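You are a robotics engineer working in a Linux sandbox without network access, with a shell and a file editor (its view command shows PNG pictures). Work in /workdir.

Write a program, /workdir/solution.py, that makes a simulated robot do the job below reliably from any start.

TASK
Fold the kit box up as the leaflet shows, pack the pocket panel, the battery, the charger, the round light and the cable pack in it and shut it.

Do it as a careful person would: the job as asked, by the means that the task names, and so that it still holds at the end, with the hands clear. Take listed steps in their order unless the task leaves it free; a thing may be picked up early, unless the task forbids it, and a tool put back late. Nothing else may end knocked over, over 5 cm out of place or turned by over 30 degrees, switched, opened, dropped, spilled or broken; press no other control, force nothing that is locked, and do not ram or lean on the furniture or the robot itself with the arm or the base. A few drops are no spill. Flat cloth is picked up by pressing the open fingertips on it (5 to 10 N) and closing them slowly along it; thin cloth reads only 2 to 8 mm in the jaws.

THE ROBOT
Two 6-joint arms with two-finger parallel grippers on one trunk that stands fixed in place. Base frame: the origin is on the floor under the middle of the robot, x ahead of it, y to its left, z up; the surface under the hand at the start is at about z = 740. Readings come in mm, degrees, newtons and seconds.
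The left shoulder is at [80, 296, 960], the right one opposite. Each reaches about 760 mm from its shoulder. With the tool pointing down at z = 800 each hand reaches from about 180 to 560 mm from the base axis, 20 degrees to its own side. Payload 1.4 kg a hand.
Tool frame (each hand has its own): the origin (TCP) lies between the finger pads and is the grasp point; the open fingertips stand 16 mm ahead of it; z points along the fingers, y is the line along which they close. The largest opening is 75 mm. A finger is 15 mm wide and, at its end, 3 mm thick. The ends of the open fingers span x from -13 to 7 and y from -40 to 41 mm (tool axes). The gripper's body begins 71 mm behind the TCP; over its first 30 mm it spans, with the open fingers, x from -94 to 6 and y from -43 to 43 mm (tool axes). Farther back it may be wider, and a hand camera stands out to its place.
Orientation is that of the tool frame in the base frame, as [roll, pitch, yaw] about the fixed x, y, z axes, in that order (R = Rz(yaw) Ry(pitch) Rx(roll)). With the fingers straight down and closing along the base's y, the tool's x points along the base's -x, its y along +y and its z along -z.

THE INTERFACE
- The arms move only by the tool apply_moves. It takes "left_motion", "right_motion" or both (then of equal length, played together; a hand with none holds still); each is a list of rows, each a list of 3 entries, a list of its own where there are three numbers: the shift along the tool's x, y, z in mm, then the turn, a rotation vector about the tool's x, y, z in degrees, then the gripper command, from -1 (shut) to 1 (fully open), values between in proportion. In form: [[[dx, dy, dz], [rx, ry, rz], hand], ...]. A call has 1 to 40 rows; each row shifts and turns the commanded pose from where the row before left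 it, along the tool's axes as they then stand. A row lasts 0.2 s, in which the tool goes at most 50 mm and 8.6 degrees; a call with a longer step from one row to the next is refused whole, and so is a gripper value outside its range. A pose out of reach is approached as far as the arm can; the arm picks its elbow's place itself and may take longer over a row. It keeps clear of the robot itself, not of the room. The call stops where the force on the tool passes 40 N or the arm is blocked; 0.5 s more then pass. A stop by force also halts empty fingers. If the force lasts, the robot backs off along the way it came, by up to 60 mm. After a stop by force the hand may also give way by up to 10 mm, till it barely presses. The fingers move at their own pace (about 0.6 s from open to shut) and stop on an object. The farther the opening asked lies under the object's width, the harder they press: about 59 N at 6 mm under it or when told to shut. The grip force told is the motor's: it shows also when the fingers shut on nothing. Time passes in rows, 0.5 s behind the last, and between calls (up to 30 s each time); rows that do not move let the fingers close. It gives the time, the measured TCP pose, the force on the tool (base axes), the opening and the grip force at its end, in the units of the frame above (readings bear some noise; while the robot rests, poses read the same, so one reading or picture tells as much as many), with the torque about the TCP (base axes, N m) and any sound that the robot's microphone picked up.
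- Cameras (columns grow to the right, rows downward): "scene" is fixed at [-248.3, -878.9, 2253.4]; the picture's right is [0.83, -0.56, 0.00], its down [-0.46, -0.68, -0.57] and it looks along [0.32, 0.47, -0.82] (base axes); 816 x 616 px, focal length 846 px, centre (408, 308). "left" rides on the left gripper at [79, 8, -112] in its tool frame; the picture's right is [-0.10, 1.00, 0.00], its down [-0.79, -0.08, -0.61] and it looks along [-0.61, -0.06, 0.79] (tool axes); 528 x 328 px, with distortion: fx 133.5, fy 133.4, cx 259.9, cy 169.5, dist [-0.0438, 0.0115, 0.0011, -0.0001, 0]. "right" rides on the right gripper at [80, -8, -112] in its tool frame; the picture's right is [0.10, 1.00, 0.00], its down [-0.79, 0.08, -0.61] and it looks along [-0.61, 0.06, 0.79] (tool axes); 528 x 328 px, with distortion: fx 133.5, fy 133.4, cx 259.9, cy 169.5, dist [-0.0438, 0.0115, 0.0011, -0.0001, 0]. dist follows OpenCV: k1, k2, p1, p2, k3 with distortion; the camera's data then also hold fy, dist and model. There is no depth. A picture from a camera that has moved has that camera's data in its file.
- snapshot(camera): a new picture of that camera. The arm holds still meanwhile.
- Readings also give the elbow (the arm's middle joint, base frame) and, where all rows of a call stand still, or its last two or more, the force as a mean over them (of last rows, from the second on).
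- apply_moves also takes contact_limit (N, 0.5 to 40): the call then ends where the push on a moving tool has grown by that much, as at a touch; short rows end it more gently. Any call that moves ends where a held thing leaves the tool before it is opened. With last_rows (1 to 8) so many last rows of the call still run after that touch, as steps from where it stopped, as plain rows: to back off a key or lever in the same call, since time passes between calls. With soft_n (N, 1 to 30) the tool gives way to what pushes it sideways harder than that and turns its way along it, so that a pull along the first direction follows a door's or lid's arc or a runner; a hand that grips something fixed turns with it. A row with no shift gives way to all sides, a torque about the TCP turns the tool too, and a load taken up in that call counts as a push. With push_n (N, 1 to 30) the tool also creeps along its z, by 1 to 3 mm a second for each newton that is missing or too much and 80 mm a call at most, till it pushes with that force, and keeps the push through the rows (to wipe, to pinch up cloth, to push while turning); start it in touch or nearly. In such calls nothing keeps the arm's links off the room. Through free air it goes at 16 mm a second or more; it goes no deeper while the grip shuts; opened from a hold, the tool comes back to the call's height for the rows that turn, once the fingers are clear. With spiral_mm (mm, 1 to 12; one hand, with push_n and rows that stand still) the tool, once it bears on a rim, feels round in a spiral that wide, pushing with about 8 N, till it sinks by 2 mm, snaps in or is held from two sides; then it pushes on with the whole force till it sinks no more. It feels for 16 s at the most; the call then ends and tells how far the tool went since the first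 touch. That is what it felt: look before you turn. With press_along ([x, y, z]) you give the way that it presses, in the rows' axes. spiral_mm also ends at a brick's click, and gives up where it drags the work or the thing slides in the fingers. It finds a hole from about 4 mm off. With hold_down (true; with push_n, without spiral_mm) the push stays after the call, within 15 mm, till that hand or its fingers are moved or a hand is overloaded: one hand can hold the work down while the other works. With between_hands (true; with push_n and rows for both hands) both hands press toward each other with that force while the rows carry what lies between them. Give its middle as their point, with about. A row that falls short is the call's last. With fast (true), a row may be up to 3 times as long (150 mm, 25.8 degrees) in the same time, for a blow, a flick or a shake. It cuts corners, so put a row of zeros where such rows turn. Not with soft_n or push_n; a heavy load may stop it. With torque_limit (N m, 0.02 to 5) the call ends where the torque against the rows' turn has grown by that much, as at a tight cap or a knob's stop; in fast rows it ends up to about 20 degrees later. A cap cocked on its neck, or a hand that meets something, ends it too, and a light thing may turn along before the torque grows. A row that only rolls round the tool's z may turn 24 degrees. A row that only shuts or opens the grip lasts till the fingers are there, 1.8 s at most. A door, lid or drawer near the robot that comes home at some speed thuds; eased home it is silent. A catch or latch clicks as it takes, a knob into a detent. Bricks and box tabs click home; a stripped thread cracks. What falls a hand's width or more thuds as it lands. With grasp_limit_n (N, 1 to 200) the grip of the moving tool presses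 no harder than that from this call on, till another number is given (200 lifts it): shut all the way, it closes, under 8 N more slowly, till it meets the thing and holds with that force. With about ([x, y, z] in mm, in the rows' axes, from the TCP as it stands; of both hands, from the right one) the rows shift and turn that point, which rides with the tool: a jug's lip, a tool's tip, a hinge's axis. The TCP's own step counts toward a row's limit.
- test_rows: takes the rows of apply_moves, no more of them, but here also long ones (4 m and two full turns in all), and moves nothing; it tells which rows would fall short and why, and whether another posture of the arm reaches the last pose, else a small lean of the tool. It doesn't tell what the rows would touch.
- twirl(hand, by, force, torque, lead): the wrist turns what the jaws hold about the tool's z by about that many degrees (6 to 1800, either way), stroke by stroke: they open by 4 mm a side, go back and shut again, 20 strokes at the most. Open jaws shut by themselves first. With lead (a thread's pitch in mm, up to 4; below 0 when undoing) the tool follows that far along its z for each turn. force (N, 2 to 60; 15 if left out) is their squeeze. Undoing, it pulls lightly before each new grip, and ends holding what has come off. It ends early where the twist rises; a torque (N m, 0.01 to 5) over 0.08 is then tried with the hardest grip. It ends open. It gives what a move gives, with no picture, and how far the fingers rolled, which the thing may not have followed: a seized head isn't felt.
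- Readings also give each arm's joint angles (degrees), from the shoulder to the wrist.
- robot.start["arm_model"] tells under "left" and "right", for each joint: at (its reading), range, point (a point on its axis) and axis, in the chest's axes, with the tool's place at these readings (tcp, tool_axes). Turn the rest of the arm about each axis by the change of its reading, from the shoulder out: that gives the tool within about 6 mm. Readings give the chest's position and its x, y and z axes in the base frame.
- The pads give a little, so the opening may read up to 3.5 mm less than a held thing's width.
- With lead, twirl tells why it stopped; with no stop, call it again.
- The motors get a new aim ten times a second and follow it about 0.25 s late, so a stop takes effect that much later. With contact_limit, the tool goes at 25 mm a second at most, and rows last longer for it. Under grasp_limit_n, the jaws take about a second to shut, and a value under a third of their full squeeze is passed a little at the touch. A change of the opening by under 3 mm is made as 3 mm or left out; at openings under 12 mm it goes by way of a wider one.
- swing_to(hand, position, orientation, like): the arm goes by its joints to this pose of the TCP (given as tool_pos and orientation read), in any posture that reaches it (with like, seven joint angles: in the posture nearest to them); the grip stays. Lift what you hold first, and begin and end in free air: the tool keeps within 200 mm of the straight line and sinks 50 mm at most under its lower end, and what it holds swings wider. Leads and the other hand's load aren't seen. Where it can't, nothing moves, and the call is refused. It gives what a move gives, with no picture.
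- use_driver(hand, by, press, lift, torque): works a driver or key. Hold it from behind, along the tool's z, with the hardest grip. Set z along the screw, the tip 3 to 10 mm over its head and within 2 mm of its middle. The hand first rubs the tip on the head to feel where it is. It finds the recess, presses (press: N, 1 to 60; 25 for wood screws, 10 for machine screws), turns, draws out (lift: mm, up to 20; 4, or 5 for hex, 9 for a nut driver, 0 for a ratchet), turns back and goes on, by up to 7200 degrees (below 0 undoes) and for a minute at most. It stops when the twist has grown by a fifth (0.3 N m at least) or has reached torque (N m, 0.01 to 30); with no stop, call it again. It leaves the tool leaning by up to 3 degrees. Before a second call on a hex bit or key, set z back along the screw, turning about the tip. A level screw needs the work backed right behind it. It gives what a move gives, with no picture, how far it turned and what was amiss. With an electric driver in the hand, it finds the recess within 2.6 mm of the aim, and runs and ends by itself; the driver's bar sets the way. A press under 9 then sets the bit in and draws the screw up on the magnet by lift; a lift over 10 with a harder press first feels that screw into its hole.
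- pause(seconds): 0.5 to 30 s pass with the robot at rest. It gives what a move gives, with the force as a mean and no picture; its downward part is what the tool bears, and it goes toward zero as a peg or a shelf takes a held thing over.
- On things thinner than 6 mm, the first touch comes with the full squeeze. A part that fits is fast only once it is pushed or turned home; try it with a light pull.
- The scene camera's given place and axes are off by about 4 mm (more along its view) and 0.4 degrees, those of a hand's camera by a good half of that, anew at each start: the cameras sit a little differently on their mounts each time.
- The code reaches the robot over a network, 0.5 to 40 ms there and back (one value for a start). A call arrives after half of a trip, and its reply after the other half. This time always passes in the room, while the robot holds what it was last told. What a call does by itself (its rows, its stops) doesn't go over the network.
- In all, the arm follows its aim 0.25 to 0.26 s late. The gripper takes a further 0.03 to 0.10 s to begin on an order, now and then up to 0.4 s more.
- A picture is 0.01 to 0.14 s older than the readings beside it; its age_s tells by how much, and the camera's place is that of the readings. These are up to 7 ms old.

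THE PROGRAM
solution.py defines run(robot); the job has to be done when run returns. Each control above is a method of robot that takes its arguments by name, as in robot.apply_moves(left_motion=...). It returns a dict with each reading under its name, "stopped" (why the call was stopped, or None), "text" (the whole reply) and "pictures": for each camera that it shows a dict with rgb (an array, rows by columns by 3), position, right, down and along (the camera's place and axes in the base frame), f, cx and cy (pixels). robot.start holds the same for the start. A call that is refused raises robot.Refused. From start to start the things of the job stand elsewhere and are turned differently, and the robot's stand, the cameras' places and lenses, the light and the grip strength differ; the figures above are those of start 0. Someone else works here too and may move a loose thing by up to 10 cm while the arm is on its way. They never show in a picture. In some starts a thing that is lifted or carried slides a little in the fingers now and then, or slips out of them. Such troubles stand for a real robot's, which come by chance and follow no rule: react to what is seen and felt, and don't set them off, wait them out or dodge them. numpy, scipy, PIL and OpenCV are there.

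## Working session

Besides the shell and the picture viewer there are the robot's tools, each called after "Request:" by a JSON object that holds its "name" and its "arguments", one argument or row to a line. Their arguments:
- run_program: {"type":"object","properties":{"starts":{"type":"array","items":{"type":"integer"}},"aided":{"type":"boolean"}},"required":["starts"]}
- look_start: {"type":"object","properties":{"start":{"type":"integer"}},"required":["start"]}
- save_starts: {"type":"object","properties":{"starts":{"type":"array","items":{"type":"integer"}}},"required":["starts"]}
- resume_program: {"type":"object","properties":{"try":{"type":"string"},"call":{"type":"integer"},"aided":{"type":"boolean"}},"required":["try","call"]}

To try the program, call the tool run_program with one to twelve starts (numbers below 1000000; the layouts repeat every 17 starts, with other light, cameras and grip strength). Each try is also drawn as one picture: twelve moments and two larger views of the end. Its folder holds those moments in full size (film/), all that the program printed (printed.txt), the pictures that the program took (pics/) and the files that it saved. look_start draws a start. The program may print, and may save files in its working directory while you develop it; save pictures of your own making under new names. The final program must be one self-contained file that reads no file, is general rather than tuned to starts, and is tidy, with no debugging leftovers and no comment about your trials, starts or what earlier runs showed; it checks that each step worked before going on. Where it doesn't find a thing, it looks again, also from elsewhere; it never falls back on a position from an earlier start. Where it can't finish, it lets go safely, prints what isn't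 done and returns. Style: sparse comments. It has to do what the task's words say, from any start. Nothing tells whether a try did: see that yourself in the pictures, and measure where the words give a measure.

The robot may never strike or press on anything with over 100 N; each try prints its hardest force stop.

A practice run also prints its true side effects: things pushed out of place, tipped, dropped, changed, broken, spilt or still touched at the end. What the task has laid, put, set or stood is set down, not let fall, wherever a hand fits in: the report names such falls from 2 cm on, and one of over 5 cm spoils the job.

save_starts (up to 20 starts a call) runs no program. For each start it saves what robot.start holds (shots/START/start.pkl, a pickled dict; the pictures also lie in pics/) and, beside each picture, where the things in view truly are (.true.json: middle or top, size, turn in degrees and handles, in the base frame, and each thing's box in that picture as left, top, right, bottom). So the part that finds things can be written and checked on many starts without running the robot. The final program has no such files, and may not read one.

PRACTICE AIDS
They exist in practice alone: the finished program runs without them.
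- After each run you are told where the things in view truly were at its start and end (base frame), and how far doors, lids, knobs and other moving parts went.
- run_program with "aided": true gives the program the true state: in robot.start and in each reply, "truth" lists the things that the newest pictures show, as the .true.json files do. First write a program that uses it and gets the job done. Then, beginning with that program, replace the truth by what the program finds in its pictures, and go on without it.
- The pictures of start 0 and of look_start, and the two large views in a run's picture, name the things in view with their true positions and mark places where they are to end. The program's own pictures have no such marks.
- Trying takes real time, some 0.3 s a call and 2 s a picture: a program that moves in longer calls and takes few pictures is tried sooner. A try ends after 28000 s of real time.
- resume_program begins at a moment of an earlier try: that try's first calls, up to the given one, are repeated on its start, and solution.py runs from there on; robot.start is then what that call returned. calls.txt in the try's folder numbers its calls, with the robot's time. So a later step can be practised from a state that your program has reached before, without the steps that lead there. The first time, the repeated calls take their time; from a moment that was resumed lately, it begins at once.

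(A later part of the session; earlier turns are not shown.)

```bash
cd /workdir && cat src/kin.py src/box.py
```

```text
from functools import partial
from itertools import product

import cv2
import numpy as np
from scipy.interpolate import interp1d
from scipy.spatial import cKDTree
from scipy.spatial.transform import Rotation

HANDS = ('left', 'right')
SIDE = {'left': 1, 'right': -1}
OTHER = {'left': 'right', 'right': 'left'}
TABLE = 740.0
DOWN = np.diag([-1.0, 1.0, -1.0])
EX, EY, EZ = np.eye(3)


def rot(v):
    return cv2.Rodrigues(np.radians(np.asarray(v, float)))[0]


def rotvec(R):
    return Rotation.from_matrix(R).as_rotvec(degrees=True)


def about(axis, angle):
    angle, i, j = np.radians(angle), (axis + 1) % 3, (axis + 2) % 3
    R = np.zeros(np.shape(angle) + (3, 3))
    R[..., axis, axis] = 1
    R[..., i, i] = R[..., j, j] = np.cos(angle)
    R[..., j, i] = np.sin(angle)
    R[..., i, j] = -R[..., j, i]
    return R


rx, ry, rz = (partial(about, axis) for axis in range(3))


def frame(R=None, p=(0, 0, 0)):
    R = np.eye(3) if R is None else R
    T = np.zeros(np.broadcast_shapes(R.shape[:-2], np.shape(p)[:-1]) + (4, 4))
    T[..., :3, :3], T[..., :3, 3], T[..., 3, 3] = R, p, 1
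    return T


def inv(T):
    return frame(T[:3, :3].T, -T[:3, :3].T @ T[:3, 3])


def apply(T, p):
    return np.asarray(p, float) @ T[:3, :3].T + T[:3, 3]


def unit(v):
    return np.asarray(v, float) / np.linalg.norm(v)


def wrap(a):
    return (a + 180) % 360 - 180


def sind(a):
    return np.sin(np.radians(a))


def cosd(a):
    return np.cos(np.radians(a))


def atan2d(y, x):
    return np.degrees(np.arctan2(y, x))


# Joints: base yaw, shoulder, elbow, wrist pitch, wrist yaw, roll; the same signs for both arms.
Q_LOW = np.array([-140, -88, 2, -88, -88, -118.0])
Q_HIGH = np.array([140, 118, 152, 88, 88, 118.0])
WRIST_TO_TCP = np.array([44, 0, 166.3])


def chain(hand, q):
    """Tool pose, and a point and an axis for each joint."""
    q = np.moveaxis(q, -1, 0)
    R1 = rz(q[0])
    p1 = R1[..., 2] * 960 + (60, 300 * SIDE[hand], 0)
    p2 = p1 + R1[..., 0] * 20
    p3 = p2 + (R1 @ ry(q[1]))[..., 2] * 264
    p4 = p3 + R1 @ ry(q[1] + q[2] - 90) @ (245, 0, 60)
    R4 = R1 @ ry(q[1] + q[2] + q[3] - 180)
    p5 = p4 - R4[..., 2] * 74
    R5 = R4 @ rx(q[4])
    R = R5 @ rz(q[5]) @ DOWN
    points = np.stack([p1, p2, p3, p4, p5, p5], -2)
    axes = np.stack([R1[..., 2], R1[..., 1], R1[..., 1], R1[..., 1], R4[..., 0], R5[..., 2]], -2)
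    return frame(R, p5 + R @ WRIST_TO_TCP), points, axes


def fk(hand, q):
    return chain(hand, q)[0]


def ik(hand, T):
    """Joints for a tool pose; beyond the arm's reach the elbow is given as over-stretched."""
    R = T[..., :3, :3]
    x, y, z = np.moveaxis(T[..., :3, 3] - R @ WRIST_TO_TCP - (60, 300 * SIDE[hand], 960), -1, 0)
    yaw = atan2d(y, x)
    M = rz(-yaw) @ R @ DOWN
    pitch = atan2d(M[..., 0, 2], M[..., 2, 2])
    side = -np.degrees(np.arcsin(np.clip(M[..., 1, 2], -1, 1)))
    roll = atan2d(M[..., 1, 0], M[..., 1, 1])
    r, z = np.hypot(x, y) - 20 + 74 * sind(pitch), z + 74 * cosd(pitch)
    d, a, b = np.hypot(r, z), 264.0, np.hypot(245, 60)
    bend = np.degrees(np.arccos(np.clip((d * d - a * a - b * b) / (2 * a * b), -1, 1)))
    shoulder = atan2d(r, z) - atan2d(b * sind(bend), a + b * cosd(bend))
    elbow = bend + atan2d(60, 245) - np.maximum(d - a - b, 0) / 2
    return np.stack([yaw, shoulder, elbow, pitch + 180 - shoulder - elbow, side, roll], -1)


def slack(q):
    """The margin in degrees to the nearest limit of a joint or of the reach."""
    bend = q[..., 2] - 13.8
    stretch = np.where(bend > 0, 258 * (1 - cosd(bend / 2)), bend) - 1.5
    return np.minimum(np.minimum(q - Q_LOW, Q_HIGH - q).min(-1), stretch)


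def read_pose(reply, hand):
    R = Rotation.from_euler('xyz', reply[hand + '_orientation'], degrees=True).as_matrix()
    return frame(R, reply[hand + '_tool_pos'])


def between(A, B, t):
    R = A[:3, :3] @ rot(rotvec(A[:3, :3].T @ B[:3, :3]) * t)
    return frame(R, A[:3, 3] * (1 - t) + B[:3, 3] * t)


def gap(A, B):
    return np.linalg.norm(A[:3, 3] - B[:3, 3]), np.linalg.norm(rotvec(A[:3, :3].T @ B[:3, :3]))


# The blank, in its own frame: x across, y toward the front wall, z up from the table.
CARD = 3.0


def both_halves(half):
    return half + [(-x, y) for x, y in half[::-1]]


def blank_panels():
    """name: (parent, point on the crease, axis of folding, outline)."""
    panels = {
        'base': (None, None, None, both_halves([(101.5, -91.5), (101.5, 91.5)])),
        'front': ('base', (0, 91.5), EX, both_halves([(102.8, 91.5), (102.8, 144.5)])),
        'top': ('front', (0, 144.5), EX, both_halves([(99, 144.5), (98.8, 151.5)])),
        'inner': ('top', (0, 151.5), EX, both_halves(
            [(98.8, 151.5), (96.2, 203), (73.5, 203), (73, 206), (40, 206), (39.5, 203)])),
        'back': ('base', (0, -91.5), -EX, both_halves([(101.5, -144.5), (101.5, -91.5)])),
        'lid': ('back', (0, -144.5), -EX, both_halves([(97, -317.7), (97, -144.5)])),
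        'flap': ('lid', (0, -317.7), -EX, both_halves([(80.4, -363.2), (92.8, -317.7)])),
    }
    for s, tag in ((1, '+'), (-1, '-')):
        def put(name, parent, point, axis, outline):
            panels[name + tag] = (parent, (s * point[0], point[1]), axis, [(s * x, y) for x, y in outline])
        put('side', 'base', (101.5, 0), -s * EY, [(101.5, -88.3), (154.6, -88.3), (154.6, 88.3), (101.5, 88.3)])
        for e, name in ((1, 'fear'), (-1, 'bear')):
            ear = [(105.5, 88.3), (152.8, 88.3), (152.8, 129), (142.7, 148.5), (105.5, 148.5)]
            put(name, 'side' + tag, (128, e * 88.3), e * EX, [(x, e * y) for x, y in ear])
        put('wing', 'lid', (97, -230), -s * EY, [(97, -311.5), (142.4, -294.4), (142.4, -201), (130, -176.3),
                                                 (113.8, -157.6), (97, -151)])
    for name, (parent, point, axis, outline) in panels.items():
        outline = np.array(outline, float)
        if cv2.contourArea(outline.astype('f4'), True) < 0:
            outline = outline[::-1]
        panels[name] = (parent, point and np.array([*point, CARD / 2]), axis, outline)
    return panels


PANELS = blank_panels()
NAMES = list(PANELS)
CREASES = NAMES[1:]


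def panel_poses(angles):
    poses = {'base': np.eye(4)}
    for name, angle in zip(CREASES, angles):
        parent, point, axis, _ = PANELS[name]
        R = rot(axis * angle)
        poses[name] = poses[parent] @ frame(R, point - R @ point)
    return poses


def outline_samples(step=4.0):
    points, normals, owner = [], [], []
    for k, name in enumerate(NAMES):
        outline = PANELS[name][3]
        for a, b in zip(outline, np.roll(outline, -1, 0)):
            length = np.linalg.norm(b - a)
            d = (b - a) / length
            if length > 12:
                for t in np.linspace(4, length - 4, int((length - 8) / step) + 1):
                    points.append([*(a + d * t), 0])
                    normals.append([d[1], -d[0], 0])
                    owner.append(k)
    return np.array(points), np.array(normals), np.array(owner)


EDGE_POINTS, EDGE_NORMALS, EDGE_OWNER = outline_samples()


def inside(outline, p):
    a, b = outline, np.roll(outline, -1, 0)
    x, y = p[:, :1], p[:, 1:2]
    crossing = (a[:, 1] > y) != (b[:, 1] > y)
    at = a[:, 0] + (y - a[:, 1]) * (b[:, 0] - a[:, 0]) / (b[:, 1] - a[:, 1] + 1e-9)
    return (crossing & (x < at)).sum(1) % 2 == 1


def cast(poses, rays):
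    """For rays from the origin of the poses' frame: the first panel that each meets (-1: none), and how far."""
    which, far = np.full(len(rays), -1), np.full(len(rays), np.inf)
    for k, T in enumerate(poses):
        origin, d = inv(T)[:3, 3], rays @ T[:3, :3]
        for z in (0, CARD):
            t = (z - origin[2]) / (d[:, 2] + 1e-12)
            hit = (t > 0) & (t < far)
            hit[hit] = inside(PANELS[NAMES[k]][3], origin + d[hit] * t[hit, None])
            which[hit], far[hit] = k, t[hit]
    return which, far
```

```bash
cd /workdir && cat src/est.py src/ctl.py
```

```text
def small(v):
    return frame(rot(v[3:6]), v[:3])


def camera_mount(hand):
    s = SIDE[hand]
    right, along = unit([-0.0973 * s, 0.9953, 0]), unit([-0.6091, -0.05955 * s, 0.7908])
    return frame(np.array([right, np.cross(along, right), along]).T, (79.5, 7.85 * s, -112))


class Picture:
    def __init__(self, camera, data, q=None, opening=None):
        self.camera, self.data, self.q, self.opening = camera, data, q, opening
        self.rgb = cv2.GaussianBlur(data['rgb'].astype('f4'), (0, 0), 0.6)
        u, _, v = np.linalg.svd(np.array([data['right'], data['down'], data['along']]).T)
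        self.given = frame(u @ v, data['position'])
        self.focal = np.array([data['f'], data.get('fy', data['f'])])
        self.centre = np.array([data['cx'], data['cy']]) - 0.5
        self.dist = np.array(data.get('dist', np.zeros(5)), float)

    def project(self, X):
        z = np.maximum(X[..., 2], 1e-3)
        x, y = X[..., 0] / z, X[..., 1] / z
        k1, k2, p1, p2, k3 = self.dist
        r = np.minimum(x * x + y * y, 9)
        d = 1 + r * (k1 + r * (k2 + r * k3))
        bent = [x * d + 2 * p1 * x * y + p2 * (r + 2 * x * x), y * d + p1 * (r + 2 * y * y) + 2 * p2 * x * y]
        return np.stack(bent, -1) * self.focal + self.centre

    def rays(self, pixels):
        X = np.concatenate([(pixels - self.centre) / self.focal, np.ones(pixels.shape[:-1] + (1,))], -1)
        for _ in range(8 if self.dist.any() else 0):
            X[..., :2] += 0.8 * (pixels - self.project(X)) / self.focal
        return X / np.linalg.norm(X, axis=-1, keepdims=True)

    def shows(self, pixels, border=3):
        return ((pixels > border) & (pixels < np.array(self.rgb.shape[1::-1]) - 1 - border)).all(-1)

    def sample(self, pixels):
        return cv2.remap(self.rgb, pixels.astype('f4'), None, cv2.INTER_LINEAR)


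def warmth(rgb):
    return (rgb[..., 0] - rgb[..., 2]) / (rgb[..., 0] + rgb[..., 2] + 10)


class World:
    """A Kalman filter over the errors of both arms and all cameras, the box's pose and its folds."""
    ARM = {'left': slice(0, 28), 'right': slice(28, 56)}
    SCENE, BOX, FOLDS = slice(56, 62), slice(62, 68), slice(68, 82)
    # joint offsets, play, sag, the arm's foot, the camera's mount
    PLAY = np.array([0.15, 0.04, 0.04, 0.08, 0.12, 0.2])
    ARM_SPREAD = np.r_[1.5, 1.5, 1.5, 3, 3, 3, PLAY, 0.08, 0.1, 0.3, 0.5, 6, 6, 6, 1, 1, 1, 3, 2, 3, 0.3, 0.3, 0.3]
    SAG = np.array([0.03, 0.05, 0.35, 0.8])
    MASSES = np.array([1.47, 0.98, 0.47, 1.1])

    def __init__(self):
        self.x = np.zeros(82)
        spread = np.r_[self.ARM_SPREAD, self.ARM_SPREAD, 4, 4, 9, 0.35, 0.35, 0.35, np.zeros(20)]
        self.P = np.diag(spread ** 2 + 1e-6)

    def arm_errors(self, hand, q, x=None):
        """What the joints truly stand beyond their readings, and how the arm's foot is displaced."""
        e = (self.x if x is None else x)[self.ARM[hand]]
        T, points, axes = chain(hand, q)
        gripper = T[..., None, :3, :] @ (-44, 0, -105, 1)
        centres = np.concatenate([(points[..., 1:3, :] + points[..., 2:4, :]) / 2, points[..., 4:5, :], gripper], -2)
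        beyond = np.zeros_like(q) + e[:6] + e[6:12]
        for j in range(1, 5):
            lever = self.MASSES[j - 1:] @ (centres[..., j - 1:, :] - points[..., j:j + 1, :])
            torque = 9.81e-3 * (lever[..., 0] * axes[..., j, 1] - lever[..., 1] * axes[..., j, 0])
            beyond[..., j] += (self.SAG[j - 1] + e[11 + j]) * torque
        foot = frame(None, (60, 300 * SIDE[hand], 960))
        return beyond, foot @ small(e[16:22]) @ inv(foot)

    def tool(self, hand, q, x=None):
        beyond, foot = self.arm_errors(hand, q, x)
        return foot @ fk(hand, q + beyond)

    def joints_for(self, hand, T):
        """The readings at which the tool truly is at T."""
        q = ik(hand, T)
        for _ in range(2):
            beyond, foot = self.arm_errors(hand, q)
            q = ik(hand, inv(foot) @ T) - beyond
        return q

    def camera(self, pic, x=None):
        x = self.x if x is None else x
        if pic.camera == 'scene':
            return pic.given @ small(x[self.SCENE])
        return self.tool(pic.camera, pic.q, x) @ small(x[self.ARM[pic.camera]][22:]) @ camera_mount(pic.camera)

    def box(self, x=None):
        b = (self.x if x is None else x)[self.BOX]
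        return frame(rz(b[5]) @ rot((b[3], b[4], 0)), b[:3] + (0, 0, TABLE))

    def fold(self, name):
        return self.x[self.FOLDS][CREASES.index(name)]

    def reset(self, index, value, spread):
        index = np.arange(82)[index]
        self.x[index] = value
        self.P[index, :] = 0
        self.P[:, index] = 0
        self.P[index, index] = np.square(spread) + 1e-6

    def expect(self, name, angle, spread):
        self.reset(self.FOLDS.start + CREASES.index(name), angle, spread)

    def loosen(self, shift, turn):
        self.P[self.BOX, self.BOX] += np.diag(np.square([shift, shift, 0, 0, 0, turn]))

    def arm_moved(self, hand):
        start = self.ARM[hand].start
        self.reset(slice(start + 6, start + 12), 0, self.PLAY)

    def view(self, pic):
        """The box in the camera's frame, and how that pose and the folds change with the state."""
        M = inv(self.camera(pic)) @ self.box()
        G = np.zeros((20, 82))
        G[6:, self.FOLDS] = np.eye(14)
        for i in np.r_[self.ARM.get(pic.camera, self.SCENE), self.BOX]:
            x = self.x.copy()
            x[i] += 0.01
            D = inv(M) @ inv(self.camera(pic, x)) @ self.box(x)
            G[:6, i] = np.r_[D[:3, 3], np.degrees([D[2, 1], D[0, 2], D[1, 0]])] / 0.01
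        return M, G

    def absorb(self, pic, reach=None):
        """Fit the box's outline to a picture. Gives the number of edge points that agree."""
        M, G = self.view(pic)
        S = G @ self.P @ G.T + 1e-8 * np.eye(20)
        fit = fit_outline(pic, M, self.x[self.FOLDS], S, reach)
        if fit is None:
            return 0
        pose, folds, information, pull, count = fit
        prior = self.x.copy()
        for _ in range(2):
            D = inv(M) @ pose
            miss = np.r_[D[:3, 3], rotvec(D[:3, :3]), folds - self.x[self.FOLDS]] + G @ (self.x - prior)
            gain = self.P @ G.T @ np.linalg.inv(np.eye(20) + information @ G @ self.P @ G.T)
            self.x = prior + gain @ (information @ miss + pull)
            P = self.P - gain @ information @ G @ self.P
            M, G = self.view(pic)
        self.P = (P + P.T) / 2
        return count


def visible_edges(pic, M, folds):
    """Outline points that the camera sees: pixels, outward normals, what lies behind, and their derivatives."""
    local = panel_poses(folds)
    poses = np.array([M @ local[name] for name in NAMES])
    R, t = poses[EDGE_OWNER, :3, :3], poses[EDGE_OWNER, :3, 3]
    X = np.einsum('nij,nj->ni', R, EDGE_POINTS) + t
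    out, up = np.einsum('nij,nj->ni', R, EDGE_NORMALS), R[:, :, 2]
    from_above, rim_seen = ((X + up * CARD / 2) * up).sum(1) < 0, (X * out).sum(1) < 0
    X = X + up * np.where(rim_seen, np.where(from_above, 1, CARD - 1), np.where(from_above, CARD, 0))[:, None]
    u = pic.project(X)
    keep = (X[:, 2] > 15) & pic.shows(u)
    X, u, out, up, from_above, owner = (a[keep] for a in (X, u, out, up, from_above, EDGE_OWNER))
    along = pic.project(X + 0.3 * np.cross(up, out)) - u
    n = along[:, ::-1] * (-1, 1) * np.where(from_above, 1, -1)[:, None]
    n /= np.linalg.norm(n, axis=1, keepdims=True) + 1e-12
    behind, far = cast(poses, pic.rays(np.vstack([u + 1.5 * n, u + 3.5 * n, u - 0.5 * n])))
    behind, far = behind.reshape(3, -1), far.reshape(3, -1)
    seen = far.min(0) > np.linalg.norm(X, axis=1) - 6
    slope = np.stack([((pic.project(X + 0.1 * e) - u) * n).sum(1) * 10 for e in np.eye(3)], 1)
    J = np.zeros((len(X), 20))
    J[:, :3] = slope @ M[:3, :3]
    J[:, 3:6] = np.radians(np.cross(X - M[:3, 3], slope)) @ M[:3, :3]
    for k, name in enumerate(NAMES):
        own = owner == k
        while name != 'base':
            parent, point, axis, _ = PANELS[name]
            T = poses[NAMES.index(name)]
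            J[own, 5 + NAMES.index(name)] = np.radians(np.cross(X[own] - apply(T, point), slope[own]) @ T[:3, :3] @ axis)
            name = parent
    return u[seen], n[seen], behind[:2].max(0)[seen], J[seen], owner[seen]


def find_edges(pic, u, n, reach):
    """Along each normal, the offset of the step from card to table, and whether there is one."""
    s = np.arange(-reach - 3, reach + 3.01, 0.5)
    rgb = pic.sample(u[:, None] + s[None, :, None] * n[:, None])
    colour, warm = rgb[..., 0] - rgb[..., 2], warmth(rgb)
    step = (colour[:, 5:-7] - colour[:, 7:-5]) * ((warm[:, :-12] > 0.1) & (warm[:, 12:] < -0.05))
    best, top = step.argmax(1), step.max(1)
    near = abs(np.arange(step.shape[1]) - best[:, None]) < 4
    weight = np.clip(step - 0.6 * top[:, None], 0, None) * near
    return weight @ s[6:-6] / (weight.sum(1) + 1e-9), top > 6


def fit_outline(pic, M, folds, S, reach):
    prior = np.linalg.inv(S)
    d = np.zeros(20)
    for _ in range(12):
        u, n, behind, J, _ = visible_edges(pic, M @ small(d), folds + d[6:])
        u, n, J = u[behind < 0], n[behind < 0], J[behind < 0]
        if len(u) < 12:
            return None
        if reach is None:
            reach = np.clip(2.5 * np.percentile(np.sqrt(((J @ S) * J).sum(1)), 85), 4, 30)
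        e, found = find_edges(pic, u, n, round(reach))
        J, e = J[found], e[found]
        move = np.zeros(20)
        for _ in range(8):
            w = 1 / (1 + ((e - J @ move) / max(0.5, reach / 5)) ** 2) ** 2 / 0.8 ** 2
            information = J.T @ (J * w[:, None])
            move = np.linalg.solve(information + prior, J.T @ (w * e) - prior @ d)
        d += move
        if reach <= 2.5:
            break
        reach = max(2.5, reach * 0.7)
    count = int((abs(e - J @ move) < 0.8).sum())
    if count < max(12, 0.6 * len(e)):
        return None
    return M @ small(d), folds + d[6:], information, prior @ d, count


class Failed(Exception):
    pass


# Degrees that a joint yields for one N m: in its motor, and unread behind it.
GIVE = np.degrees(1 / np.array([300, 350, 300, 13, 13, 10.0]))
FLEX = np.array([0.03, 0.03, 0.05, 0.35, 0.8, 0.8])
TIP = np.array([0, 0, 16.0])


class Station:
    """Where a point of the tool stands, how the tool is turned and opened, and the force that the point exerts."""

    def __init__(self, place, R, opening, force=(0, 0, 0), point=TIP):
        self.place, self.R, self.opening, self.force, self.point = (
            np.asarray(v, float) for v in (place, R, opening, force, point))

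    def pose(self):
        return frame(self.R, self.place - (self.R @ self.point[..., None])[..., 0])

    def but(self, **changes):
        return Station(**{**vars(self), **changes})

    def within(self, T):
        return self.but(place=apply(T, self.place), R=T[:3, :3] @ self.R, force=self.force @ T[:3, :3].T)

    def raised(self, by):
        return self.but(place=self.place + by * EZ, force=0 * self.force)

    def toward(self, goal, t):
        mixed = {key: value + (vars(goal)[key] - value) * t for key, value in vars(self).items()}
        return Station(**mixed).but(R=self.R @ rot(rotvec(self.R.T @ goal.R) * t))


def stack(stations):
    return Station(**{key: [vars(s)[key] for s in stations] for key in vars(stations[0])})


def postures(world, hand, station):
    """The joints as they stand at a station, and as they must be commanded for its force."""
    q = world.joints_for(hand, station.pose())
    T, points, axes = chain(hand, q)
    at = T[..., :3, 3] + (T[..., :3, :3] @ station.point[..., None])[..., 0]
    torques = (np.cross(at[..., None, :] - points, station.force[..., None, :]) * axes).sum(-1) / 1000
    return q, q + torques * (GIVE + FLEX)


class Arms:
    """Moves the tools to true poses, by way of the world's picture of the arms' errors."""

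    def __init__(self, robot, world):
        self.robot, self.world, self.reply = robot, world, robot.start
        self.command = {h: read_pose(self.reply, h) for h in HANDS}
        self.opening = {h: min(75.0, self.width(h)) for h in HANDS}
        self.settled = {h: 1 for h in HANDS}
        self.station = {h: None for h in HANDS}
        self.heard = ''

    def joints(self, hand):
        q = ik(hand, read_pose(self.reply, hand))
        return q - FLEX / GIVE * (self.commanded(hand) - q)

    def commanded(self, hand):
        return ik(hand, self.command[hand])

    def pose(self, hand):
        return self.world.tool(hand, self.joints(hand))

    def aim(self, hand):
        if self.station[hand]:
            return self.station[hand]
        T = self.world.tool(hand, self.commanded(hand))
        return Station(apply(T, TIP), T[:3, :3], self.opening[hand])

    def miss(self, hand):
        """How far the working point stands from its station."""
        aim = self.aim(hand)
        return apply(self.pose(hand), aim.point) - aim.place

    def force(self, hand):
        return np.array(self.reply[hand + '_ft_force'])

    def width(self, hand):
        return self.reply[hand + '_grip_width']

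    def lost_grip(self):
        return 'left the tool' in (self.reply.get('stopped') or '')

    def picture(self, camera):
        data = self.robot.snapshot(camera=camera)['pictures'][camera]
        if camera == 'scene':
            return Picture(camera, data)
        return Picture(camera, data, self.joints(camera), self.width(camera))

    def wait(self, seconds):
        self.reply = self.robot.pause(seconds=seconds)
        self.heard += self.reply.get('heard') or ''

    def play(self, tracks, free=False, **options):
        """tracks: for each hand, a commanded pose and an opening for each row. True if all rows ran."""
        count = len(next(iter(tracks.values())))
        size = int(np.ceil(count / np.ceil(count / 40)))
        for first in range(0, count, size):
            motions = {}
            for hand, track in tracks.items():
                rows = motions[hand + '_motion'] = []
                for T, opening in track[first:first + size]:
                    D, grip = inv(self.command[hand]) @ T, float(np.clip(opening / 37.5 - 1, -1, 1))
                    rows.append([D[:3, 3].tolist(), rotvec(D[:3, :3]).tolist(), grip])
                    self.command[hand], self.opening[hand] = T, float(opening)
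                self.world.arm_moved(hand)
                self.station[hand] = None
            self.reply = self.robot.apply_moves(**motions, **options)
            self.heard += self.reply.get('heard') or ''
            self.robot.log[-1][2]['cmd'] = dict(self.command)  # DEV
            short = [h for h in HANDS if any(key.startswith(h + ' hand out of reach') for key in self.reply)]
            if short or self.reply['stopped']:
                print('!!', self.robot.n, self.reply['stopped'], [v for k, v in self.reply.items() if 'out of reach' in k])  # DEV
                for hand in tracks if self.reply['stopped'] else short:
                    self.command[hand], self.settled[hand] = read_pose(self.reply, hand), 1
                return False
        for hand in tracks if free else ():
            self.settled[hand] = min(self.settled[hand] + 1, 8)
            self.command[hand] = between(self.command[hand], read_pose(self.reply, hand), 1 / self.settled[hand])
        return True

    def move(self, paths, step=12.0, **options):
        """paths: for each hand, as many stations to pass on straight lines."""
        rows = {h: [self.aim(h)] for h in paths}
        for goals in zip(*paths.values()):
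            starts, count = [rows[h][-1] for h in paths], 1
            for start, goal in zip(starts, goals):
                shift, turn = gap(start.pose(), goal.pose())
                change = np.linalg.norm(goal.force - start.force)
                count = max(count, np.ceil(shift / step), np.ceil(max(turn / 8, shift / 40) + change / 5))
            for hand, start, goal in zip(paths, starts, goals):
                rows[hand] += [start.toward(goal, t / count) for t in np.arange(1, count + 1)]
        tracks = {}
        for hand in paths:
            stations = stack(rows[hand][1:])
            q = postures(self.world, hand, stations)[1]
            if slack(q).min() < -1:
                print('reach', hand, q[slack(q).argmin()], stations.place[slack(q).argmin()])  # DEV
                raise Failed(f'the {hand} hand does not reach')
            tracks[hand] = list(zip(fk(hand, q), stations.opening))
        done = self.play(tracks, **options)
        if done:
            self.station.update({h: paths[h][-1] for h in paths})
        return done

    def swing(self, routes, openings, step=50.0, turn=15.0):
        """Through free air, along these finely spaced joint angles."""
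        shifts = [np.linalg.norm(np.diff(fk(h, q)[:, :3, 3], axis=0), axis=1) / step for h, q in routes.items()]
        turns = [np.linalg.norm(np.diff(q, axis=0), axis=1) / turn for q in routes.values()]
        clock = np.r_[0, np.cumsum(np.max(shifts + turns, 0) + 1e-6)]
        count = int(clock[-1] + 3)
        speed = np.minimum(np.minimum(np.arange(count), np.arange(count)[::-1]) + 1, 3)
        times = np.cumsum(speed) / speed.sum() * clock[-1]
        tracks = {h: [(T, openings[h]) for T in fk(h, interp1d(clock, q, axis=0)(times))] for h, q in routes.items()}
        return self.play(tracks, free=True, fast=True)
```

```bash
cd /workdir && cat src/plan.py src/ways.py src/job.py
```

```text
def hand_balls():
    """x, y, z, radius, and the finger that the ball rides on."""
    balls = [(-46, 0, -115, 34, 0), (-44, 0, -166, 43, 0), (84, 0, -118, 24, 0), (45, 0, -120, 15, 0),
             (12, 0, -118, 15, 0)]
    for s in (-1, 1):
        balls += [(0, s, 11, 6, s), (-4, 3 * s, -5, 10, s), (-12, 5 * s, -28, 17, s), (-12, 13 * s, -55, 17, s),
                  (-45, 12 * s, -52, 18, s), (-78, 12 * s, -62, 17, s), (-16, 26 * s, -82, 22, 0),
                  (-74, 26 * s, -82, 22, 0)]
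    return np.array(balls, float)


HAND_BALLS = hand_balls()
RADII = np.r_[HAND_BALLS[:, 3], 42, 45, 38, 38, 38, 38, 45]
REST = {h: np.array([SIDE[h] * 25, 10, 100, 70, 0, 0.0]) for h in HANDS}


def body(world, hand, q, opening):
    """Centres of the balls that cover a hand, its wrist and its forearm."""
    beyond, foot = world.arm_errors(hand, q)
    T, points, axes = chain(hand, q + beyond)
    local = HAND_BALLS[:, :3] + np.multiply.outer(opening, np.outer(HAND_BALLS[:, 4], EY / 2))
    gripper = local @ np.swapaxes(T[..., :3, :3], -1, -2) + T[..., None, :3, 3]
    motor = points[..., 4:5, :] + 68 * axes[..., 4:5, :]
    forearm = np.linspace(points[..., 3, :], points[..., 2, :], 6, axis=-2)
    return apply(foot, np.concatenate([gripper, motor, forearm], -2))


def room_between(a, b):
    squares = (a * a).sum(-1)[..., None] + (b * b).sum(-1)[..., None, :] - 2 * a @ np.swapaxes(b, -1, -2)
    return (np.sqrt(abs(squares)) - RADII[:, None] - RADII).min((-1, -2))


def room_around(balls, points):
    """The gap from a body to these points, to the robot's chest plate and to the table."""
    chest = np.linalg.norm(np.maximum(abs(balls - (0, 0, 895)) - (135, 400, 30), 0), axis=-1)
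    table = np.where(RADII > 12, balls[..., 2] - TABLE + 6, np.inf)
    things = cKDTree(points).query(balls, distance_upper_bound=90)[0] if len(points) else np.inf
    return (np.minimum(np.minimum(chest, table), things) - RADII).min(-1)


def shortfall(value, wanted):
    """A cost that reaches 10 where nothing is left of the wanted margin."""
    return 10 * np.square(np.maximum(1 - value / wanted, 0))


def panel_samples(step=10.0):
    samples = {}
    for name, (_, _, _, outline) in PANELS.items():
        low, high = outline.min(0) + 0.5, outline.max(0) - 0.5
        grid = np.meshgrid(*[np.linspace(a, b, int((b - a) / step) + 2) for a, b in zip(low, high)], [CARD / 2])
        grid = np.stack(grid, -1).reshape(-1, 3)
        samples[name] = grid[inside(outline, grid)]
    return samples


PANEL_SAMPLES = panel_samples()


def card_points(world, without=(), **folds):
    """Points on the card that stands up, with some folds at other angles than now."""
    poses = panel_poses([folds.get(name, world.fold(name)) for name in CREASES])
    points = np.vstack([apply(poses[name], PANEL_SAMPLES[name]) for name in NAMES if name not in without])
    return apply(world.box(), points[points[:, 2] > 9])


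def leanings(tilts, roll_step=45):
    """Tool orientations that lean to all sides by these angles and are rolled all round, and their tilts."""
    leans = [(tilt, heading) for tilt in tilts for heading in (range(0, 360, 30) if tilt else (0,))]
    pairs = [(rot(rz(heading) @ EY * tilt) @ rz(roll) @ DOWN, tilt)
             for tilt, heading in leans for roll in range(0, 360, roll_step)]
    return tuple(np.array(column) for column in zip(*pairs))


def hardship(world, hand, stations, points, room=12):
    """The cost of standing at each station for want of reach or room, and the body there."""
    q, command = postures(world, hand, stations)
    balls = body(world, hand, q, stations.opening)
    margin = np.minimum(slack(q), slack(command))
    return shortfall(margin, 12) + 50 * (margin < 1) + shortfall(room_around(balls, points), room), balls


def find_routes(world, starts, goals, openings, points):
    """Joint paths for both arms that keep clear of the points and of each other."""
    n, options = 25, {}
    for hand in HANDS:
        a, b = starts[hand], goals.get(hand, starts[hand])
        lifts = []
        for q in (a, b):
            higher = ik(hand, frame(None, np.outer([0, 30, 60, 90], EZ)) @ fk(hand, q))
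            lifts.append(higher[max(np.flatnonzero(slack(higher) > 3), default=0)])
        corners = [(a, b), (a, *lifts, b), (a, REST[hand], b), (a, lifts[0], REST[hand], lifts[1], b)]
        q = np.array([interp1d(np.linspace(0, 1, len(c)), c, axis=0)(np.linspace(0, 1, n)) for c in corners])
        balls = body(world, hand, q, openings[hand])
        room = room_around(balls, points)
        length = abs(np.diff(q, axis=1) * (2, 2, 2, 1, 1, 1)).max(-1).sum(1) / 300
        options[hand] = list(zip(q, balls, shortfall(room, 25).mean(1) * length * 3 + shortfall(room, 10).max(1), length))
    steps = np.arange(n)
    early, late = np.r_[steps, 0 * steps + n - 1], np.r_[0 * steps, steps]
    plans = []
    for (qa, a, cost_a, length_a), (qb, b, cost_b, length_b) in product(*options.values()):
        for i, j in ((steps, steps), (early, late), (late, early)):
            length = max(length_a, length_b) + min(length_a, length_b) * (0.3 if i is j else 1)
            plans.append((cost_a + cost_b + length + shortfall(room_between(a[i], b[j]).min(), 35), qa[i], qb[j]))
    cost, *routes = min(plans, key=lambda plan: plan[0])
    if cost > 6: print('route cost', round(cost, 1))  # DEV
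    return {h: q for h, q in zip(HANDS, routes) if h in goals or np.ptp(q, axis=0).max() > 1}


def grid(xs, ys):
    return np.array([(x, y, CARD + 1) for x in xs for y in ys], float)


BASE_SPOTS = grid((-60, -30, 0, 30, 60), (-60, -30, 0, 30, 60))
LID_SPOTS = grid((-60, -30, 0, 30, 60), (-280, -250, -220, -190, -160))
# Folded card springs back by more than a third: how far each panel is bent over, and for how many seconds.
OVERFOLD = {'side': (148, 9), 'fear': (150, 2), 'bear': (160, 8), 'wing': (168, 8), 'flap': (172, 10)}


def set_after(angle):
    return 0.63 * (angle - 12)


class Lift:
    """One way to raise a panel that lies on the table: places on its outer face, and a finger that pushes there."""
    TILT, SEAT, YIELD = 7, 10, 18

    def __init__(self, name, along, flip, lean=0):
        parent, point, self.axis, outline = PANELS[name]
        self.name, self.flip, self.cost = name, flip, abs(lean) / 4
        self.out = np.cross(EZ, self.axis)
        self.hinge = point + along * abs(self.axis)
        reach = (outline - point[:2]) @ self.out[:2]
        self.length = 111.5 if name == 'front' else reach.max()
        self.width = np.ptp(outline[reach < 0.1] @ self.axis[:2])
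        self.R = rot(-self.TILT * self.axis) @ rot(lean * self.out) @ np.array([-flip * self.axis, flip * self.out, -EZ]).T
        self.floor = 0.0
        self.spots = BASE_SPOTS if parent == 'base' else LID_SPOTS
        self.spot_costs = np.square((self.spots - self.hinge) @ self.axis / 50)
        self.moving = [name] + [other for other in CREASES if PANELS[other][0] == name]
        self.tag = f'{self.hinge[:2]} flip {self.flip} lean {lean}'  # DEV

    def place(self, angle, radius):
        return self.hinge + rot(self.axis * angle) @ (radius * self.out - CARD / 2 * EZ) + self.floor * EZ

    def torque(self, bend):
        """N mm with which the crease resists at so many degrees past its set."""
        return self.width * np.clip(bend / self.YIELD, 0, 1) * 1.62

    def finger(self, angle, beyond=0.0, inward=0.0, onward=0.0, overlap=0.0, opening=75):
        """The outer finger's inner face, so far beyond the panel's edge."""
        force = rot(self.axis * angle) @ (onward * EZ - inward * self.out)
        point = TIP + (0, self.flip * opening / 2, -overlap)
        return Station(self.place(angle, self.length + beyond), self.R, opening, force, point)

    def pry(self, angle, inward):
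        return self.finger(angle, 0, inward, min(self.torque(angle) / self.length, 5.5))

    def bend(self, angle):
        """The panel's edge rides on the finger's face, and later the finger's tip on the panel's face."""
        overlap, opening = np.interp(angle, (self.SEAT, 70), (5.5, 12)), np.interp(angle, (45, 80), (75, 30))
        torque = self.torque(angle - self.SEAT) * np.interp(angle, (60, 130), (1, 0.85))
        if self.name.startswith('side'):
            torque += np.interp(angle, (136, 148), (0, 280))  # its ears meet the blank
        if angle + self.TILT >= 90:
            return self.finger(angle, -overlap, 0, torque / (self.length - overlap), 0, opening)
        return self.finger(angle, 0, np.interp(angle, (30, 80), (6.5, 0)), torque / self.length, overlap, opening)

    def sketch(self):
        return [self.finger(0, 4).raised(25), self.finger(0, 4), self.pry(0, 9), self.bend(22), self.bend(45),
                self.bend(90), *self.ending()]

    def ending(self):
        return [self.bend(OVERFOLD[self.name[:4]][0])]

    def swept(self):
        return [{self.name: angle} for angle in (60, 90, 115, OVERFOLD[self.name[:4]][0])]


class Roll(Lift):
    """Raises the front wall, and with the inner finger rolls the inner wall down behind it."""
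    SEAT, YIELD = 3.2, 30

    def __init__(self, *way):
        super().__init__(*way)
        self.moving = ['front', 'top', 'inner', 'fear+', 'fear-']

    def place(self, angle, radius):
        return super().place(angle, radius - np.interp(angle, (10, 30), (0, 3.5)))

    def shove(self, angle, force):
        return self.finger(angle, -13, 0, force, 0, 60).but(point=TIP - EY * self.flip * 33)

    def roll(self, angle, force=7.0, squeeze=0.0):
        top = min(0.55 * angle, angle / 4 + 45)
        inner = panel_poses([{'front': 90, 'top': top, 'inner': angle - top}.get(name, 0) for name in CREASES])['inner']
        place = apply(inner, (self.hinge[0], 190, 0))
        opening = max(93 - place[1] + np.interp(angle, (90, 115), (12, 0)) - squeeze, 0) if angle >= 90 else 60
        R = rx(np.interp(angle, (0, 60, 110, 150), (0, 14, 14, 7))) @ self.R
        edge = opening / 2 + np.interp(angle, (60, 100), (3, 0))
        return Station(place, R, opening, inner[:3, 2] * force, TIP - EY * self.flip * edge)

    def clasp(self, height, opening, lift=0.0):
        """The outer finger against the front wall."""
        return Station((self.hinge[0], 93, height + self.floor), rx(self.TILT) @ self.R, opening, lift * EZ,
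                       TIP + EY * self.flip * opening / 2)

    def ending(self):
        return [self.roll(30), self.roll(90), self.roll(130), self.clasp(8, 28)]

    def swept(self):
        return [dict(front=90, top=angle, inner=angle) for angle in (30, 45, 60)]


class Twist:
    """One way to take an ear from above and turn it in with the wrist, all the way or as a first stroke."""
    spots, spot_costs = BASE_SPOTS, 0 * BASE_SPOTS[:, 0]

    def __init__(self, world, name, flip, lean, skew, last):
        self.world, self.name, self.flip, self.lean = world, name, flip, lean
        self.first, self.last = world.fold(name) + skew, last
        self.sx, self.sy = np.sign(PANELS[name][1][:2])
        self.moving, self.cost = [name, PANELS[name][0]], abs(lean) / 10 + skew / 10 + 5 * (last < 120)
        self.tag = f'flip {flip} lean {lean} skew {skew} last {last}'  # DEV

    def grip(self, angle, opening):
        out = rz(self.sx * self.sy * angle) @ EY * self.sy
        R = np.array([self.flip * out, self.flip * np.cross(out, EZ), -EZ]).T @ ry(self.lean)
        return Station((self.sx * 101.5, self.sy * 88.3, 39) + out * (36 + 3 * self.flip), R, opening)

    def astride(self):
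        place = self.grip(self.world.fold(self.name), 0).place
        return self.grip(self.first, 40).but(place=place + EX * self.sx * 45 * cosd(self.world.fold(self.moving[1])))

    def sketch(self):
        return [self.astride().raised(35), self.astride(), *[self.grip(a, 10) for a in np.linspace(self.first, self.last, 7)],
                self.grip(set_after(self.last), 36).raised(30)]

    def swept(self):
        return [{self.name: angle} for angle in (60, 90, 120, 150)]


def ways_to_fold(world, name):
    flips, leans = (-1, 1), (0, -12, 12)
    if name == 'front':
        return [Roll(name, *way) for way in product((-15, 0, 15), flips)]
    if 'ear' in name:
        lasts = [OVERFOLD[name[:4]][0]] + [80] * int(world.fold(name) < 20)
        return [Twist(world, name, *way) for way in product(flips, leans, (0, 15), lasts)]
    alongs = {'side': (-70, -35, 0, 35, 70), 'flap': (-50, -25, 0, 25, 50), 'wing': (-48, -18, 12)}[name[:4]]
    return [Lift(name, *way) for way in product(alongs, flips, leans)]


HOLD_FORCE = 24.0
HOLD_TURNS, HOLD_TILTS = leanings((0, 15, 30, 42))


class Worker:
    """One hand works on the box while the other holds it down."""

    def __init__(self, robot):
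        self.world = World()
        self.arms = Arms(robot, self.world)
        self.things = np.zeros((0, 3))
        self.hand = self.hold = None

    def obstacles(self, without=(), **folds):
        return np.vstack([self.things, card_points(self.world, without, **folds)])

    def travel(self, goals):
        """Take the hands through free air to stations or joint angles."""
        arms = self.arms
        stations = {h: goal for h, goal in goals.items() if isinstance(goal, Station)}
        ends = {**goals, **{h: self.world.joints_for(h, s.pose()) for h, s in stations.items()}}
        openings = {**arms.opening, **{h: s.opening for h, s in stations.items()}}
        if min(slack(q) for q in ends.values()) < -1:
            raise Failed('a place is out of reach')
        routes = find_routes(self.world, {h: arms.commanded(h) for h in HANDS}, ends, openings, self.obstacles())
        if not arms.swing(routes, openings):
            raise Failed('an arm was held up on its way')

    def look(self, *cameras):
        counts = [self.world.absorb(self.arms.picture(camera)) for camera in cameras]
        self.note('look', counts, est=True)  # DEV
        return sum(counts)

    def choose(self, ways):
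        """The best hand and way, and a station that holds the box down meanwhile."""
        box, spots = self.world.box(), ways[0].spots
        stations = stack([stack(way.sketch()) for way in ways]).within(box)
        holds = Station(spots[:, None, None] + np.outer((0, 70), EZ), HOLD_TURNS[:, None], 0,
                        np.outer((-HOLD_FORCE, 0), EZ)).within(box)
        standing, best = self.obstacles(ways[0].moving), (np.inf,)
        swept = np.unique(np.vstack([self.obstacles(**folds) for folds in [{}] + ways[0].swept()]), axis=0)
        for hand in HANDS:
            costs, balls = hardship(self.world, hand, stations, standing)
            costs = costs.max(1) + [way.cost for way in ways]
            held, hold_balls = hardship(self.world, OTHER[hand], holds, swept)
            held = held.max(-1) + np.square(HOLD_TILTS / 40)
            for i in np.argsort(costs)[:10]:
                least = costs[i] + held + ways[i].spot_costs[:, None]
                for spot, turn in zip(*np.unravel_index(np.argsort(least, None)[:1500], least.shape)):
                    if least[spot, turn] > best[0] - 0.2:
                        break
                    total = least[spot, turn] + 2 * shortfall(room_between(hold_balls[spot, turn, :, None], balls[i]).min(), 45)
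                    if total < best[0]:
                        best = total, hand, ways[i], Station(spots[spot], HOLD_TURNS[turn], 0)
                        more = costs[i], held[spot, turn], HOLD_TILTS[turn]  # DEV
        print('choose', ways[0].name, best[1], best[2].tag, 'cost', np.array([best[0], *more]), 'spot', best[3].place[:2])  # DEV
        if best[0] > 45:
            raise Failed('the hands find no room')
        return best[1:]

    def prepare(self, ways):
        """Bring one hand to the start of the best way and hold the box down with the other."""
        self.hand, way, hold = self.choose(ways)
        holder, box = OTHER[self.hand], self.world.box()
        self.travel({self.hand: way.sketch()[0].within(box), holder: hold.raised(70).within(box)})
        self.look(*HANDS)
        hold = hold.within(self.world.box())
        self.arms.move({holder: [hold.raised(12), hold.raised(4), hold, hold.but(force=-8 * EZ)]}, step=25)
        self.hold = hold.but(place=hold.place + self.arms.miss(holder))
        self.note('hold', self.arms.miss(holder))  # DEV
        if abs(self.arms.miss(holder)[2]) > 9:
            raise Failed('the holding hand does not bear on the card')
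        return way

    def work(self, *stations, step=8.0, hold_force=HOLD_FORCE, **options):
        """Pass stations given in the box's frame. Gives how far off the last one the tool ends."""
        box = self.world.box()
        paths = {self.hand: [s.within(box) for s in stations]}
        if self.hold:
            paths[OTHER[self.hand]] = [self.hold.but(force=(*-0.8 * s.force[:2], -hold_force)) for s in paths[self.hand]]
        for _ in range(5):
            if self.arms.move(paths, step, **options):
                return self.arms.miss(self.hand) @ box[:3, :3]
            if not self.arms.lost_grip():
                break
            # Card that gives way between the fingers reads as a lost grip.
            paths = {hand: path[-1:] for hand, path in paths.items()}
        raise Failed('a hand was held up')

    def withdraw(self, height=75):
        """Ease off and lift both hands clear of the walls."""
        paths = {}
        for hand in HANDS:
            aim = self.arms.aim(hand)
            rise = max(TABLE + height - aim.place[2], 0)
            while rise > 0 and slack(self.world.joints_for(hand, aim.raised(rise).pose())) < 0:
                rise = max(rise - 5, 0)
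            paths[hand] = [aim.raised(0), aim.raised(rise / 8), aim.raised(rise)]
        self.arms.move(paths, step=25)
        self.hold = None
        self.world.loosen(3, 1)
```

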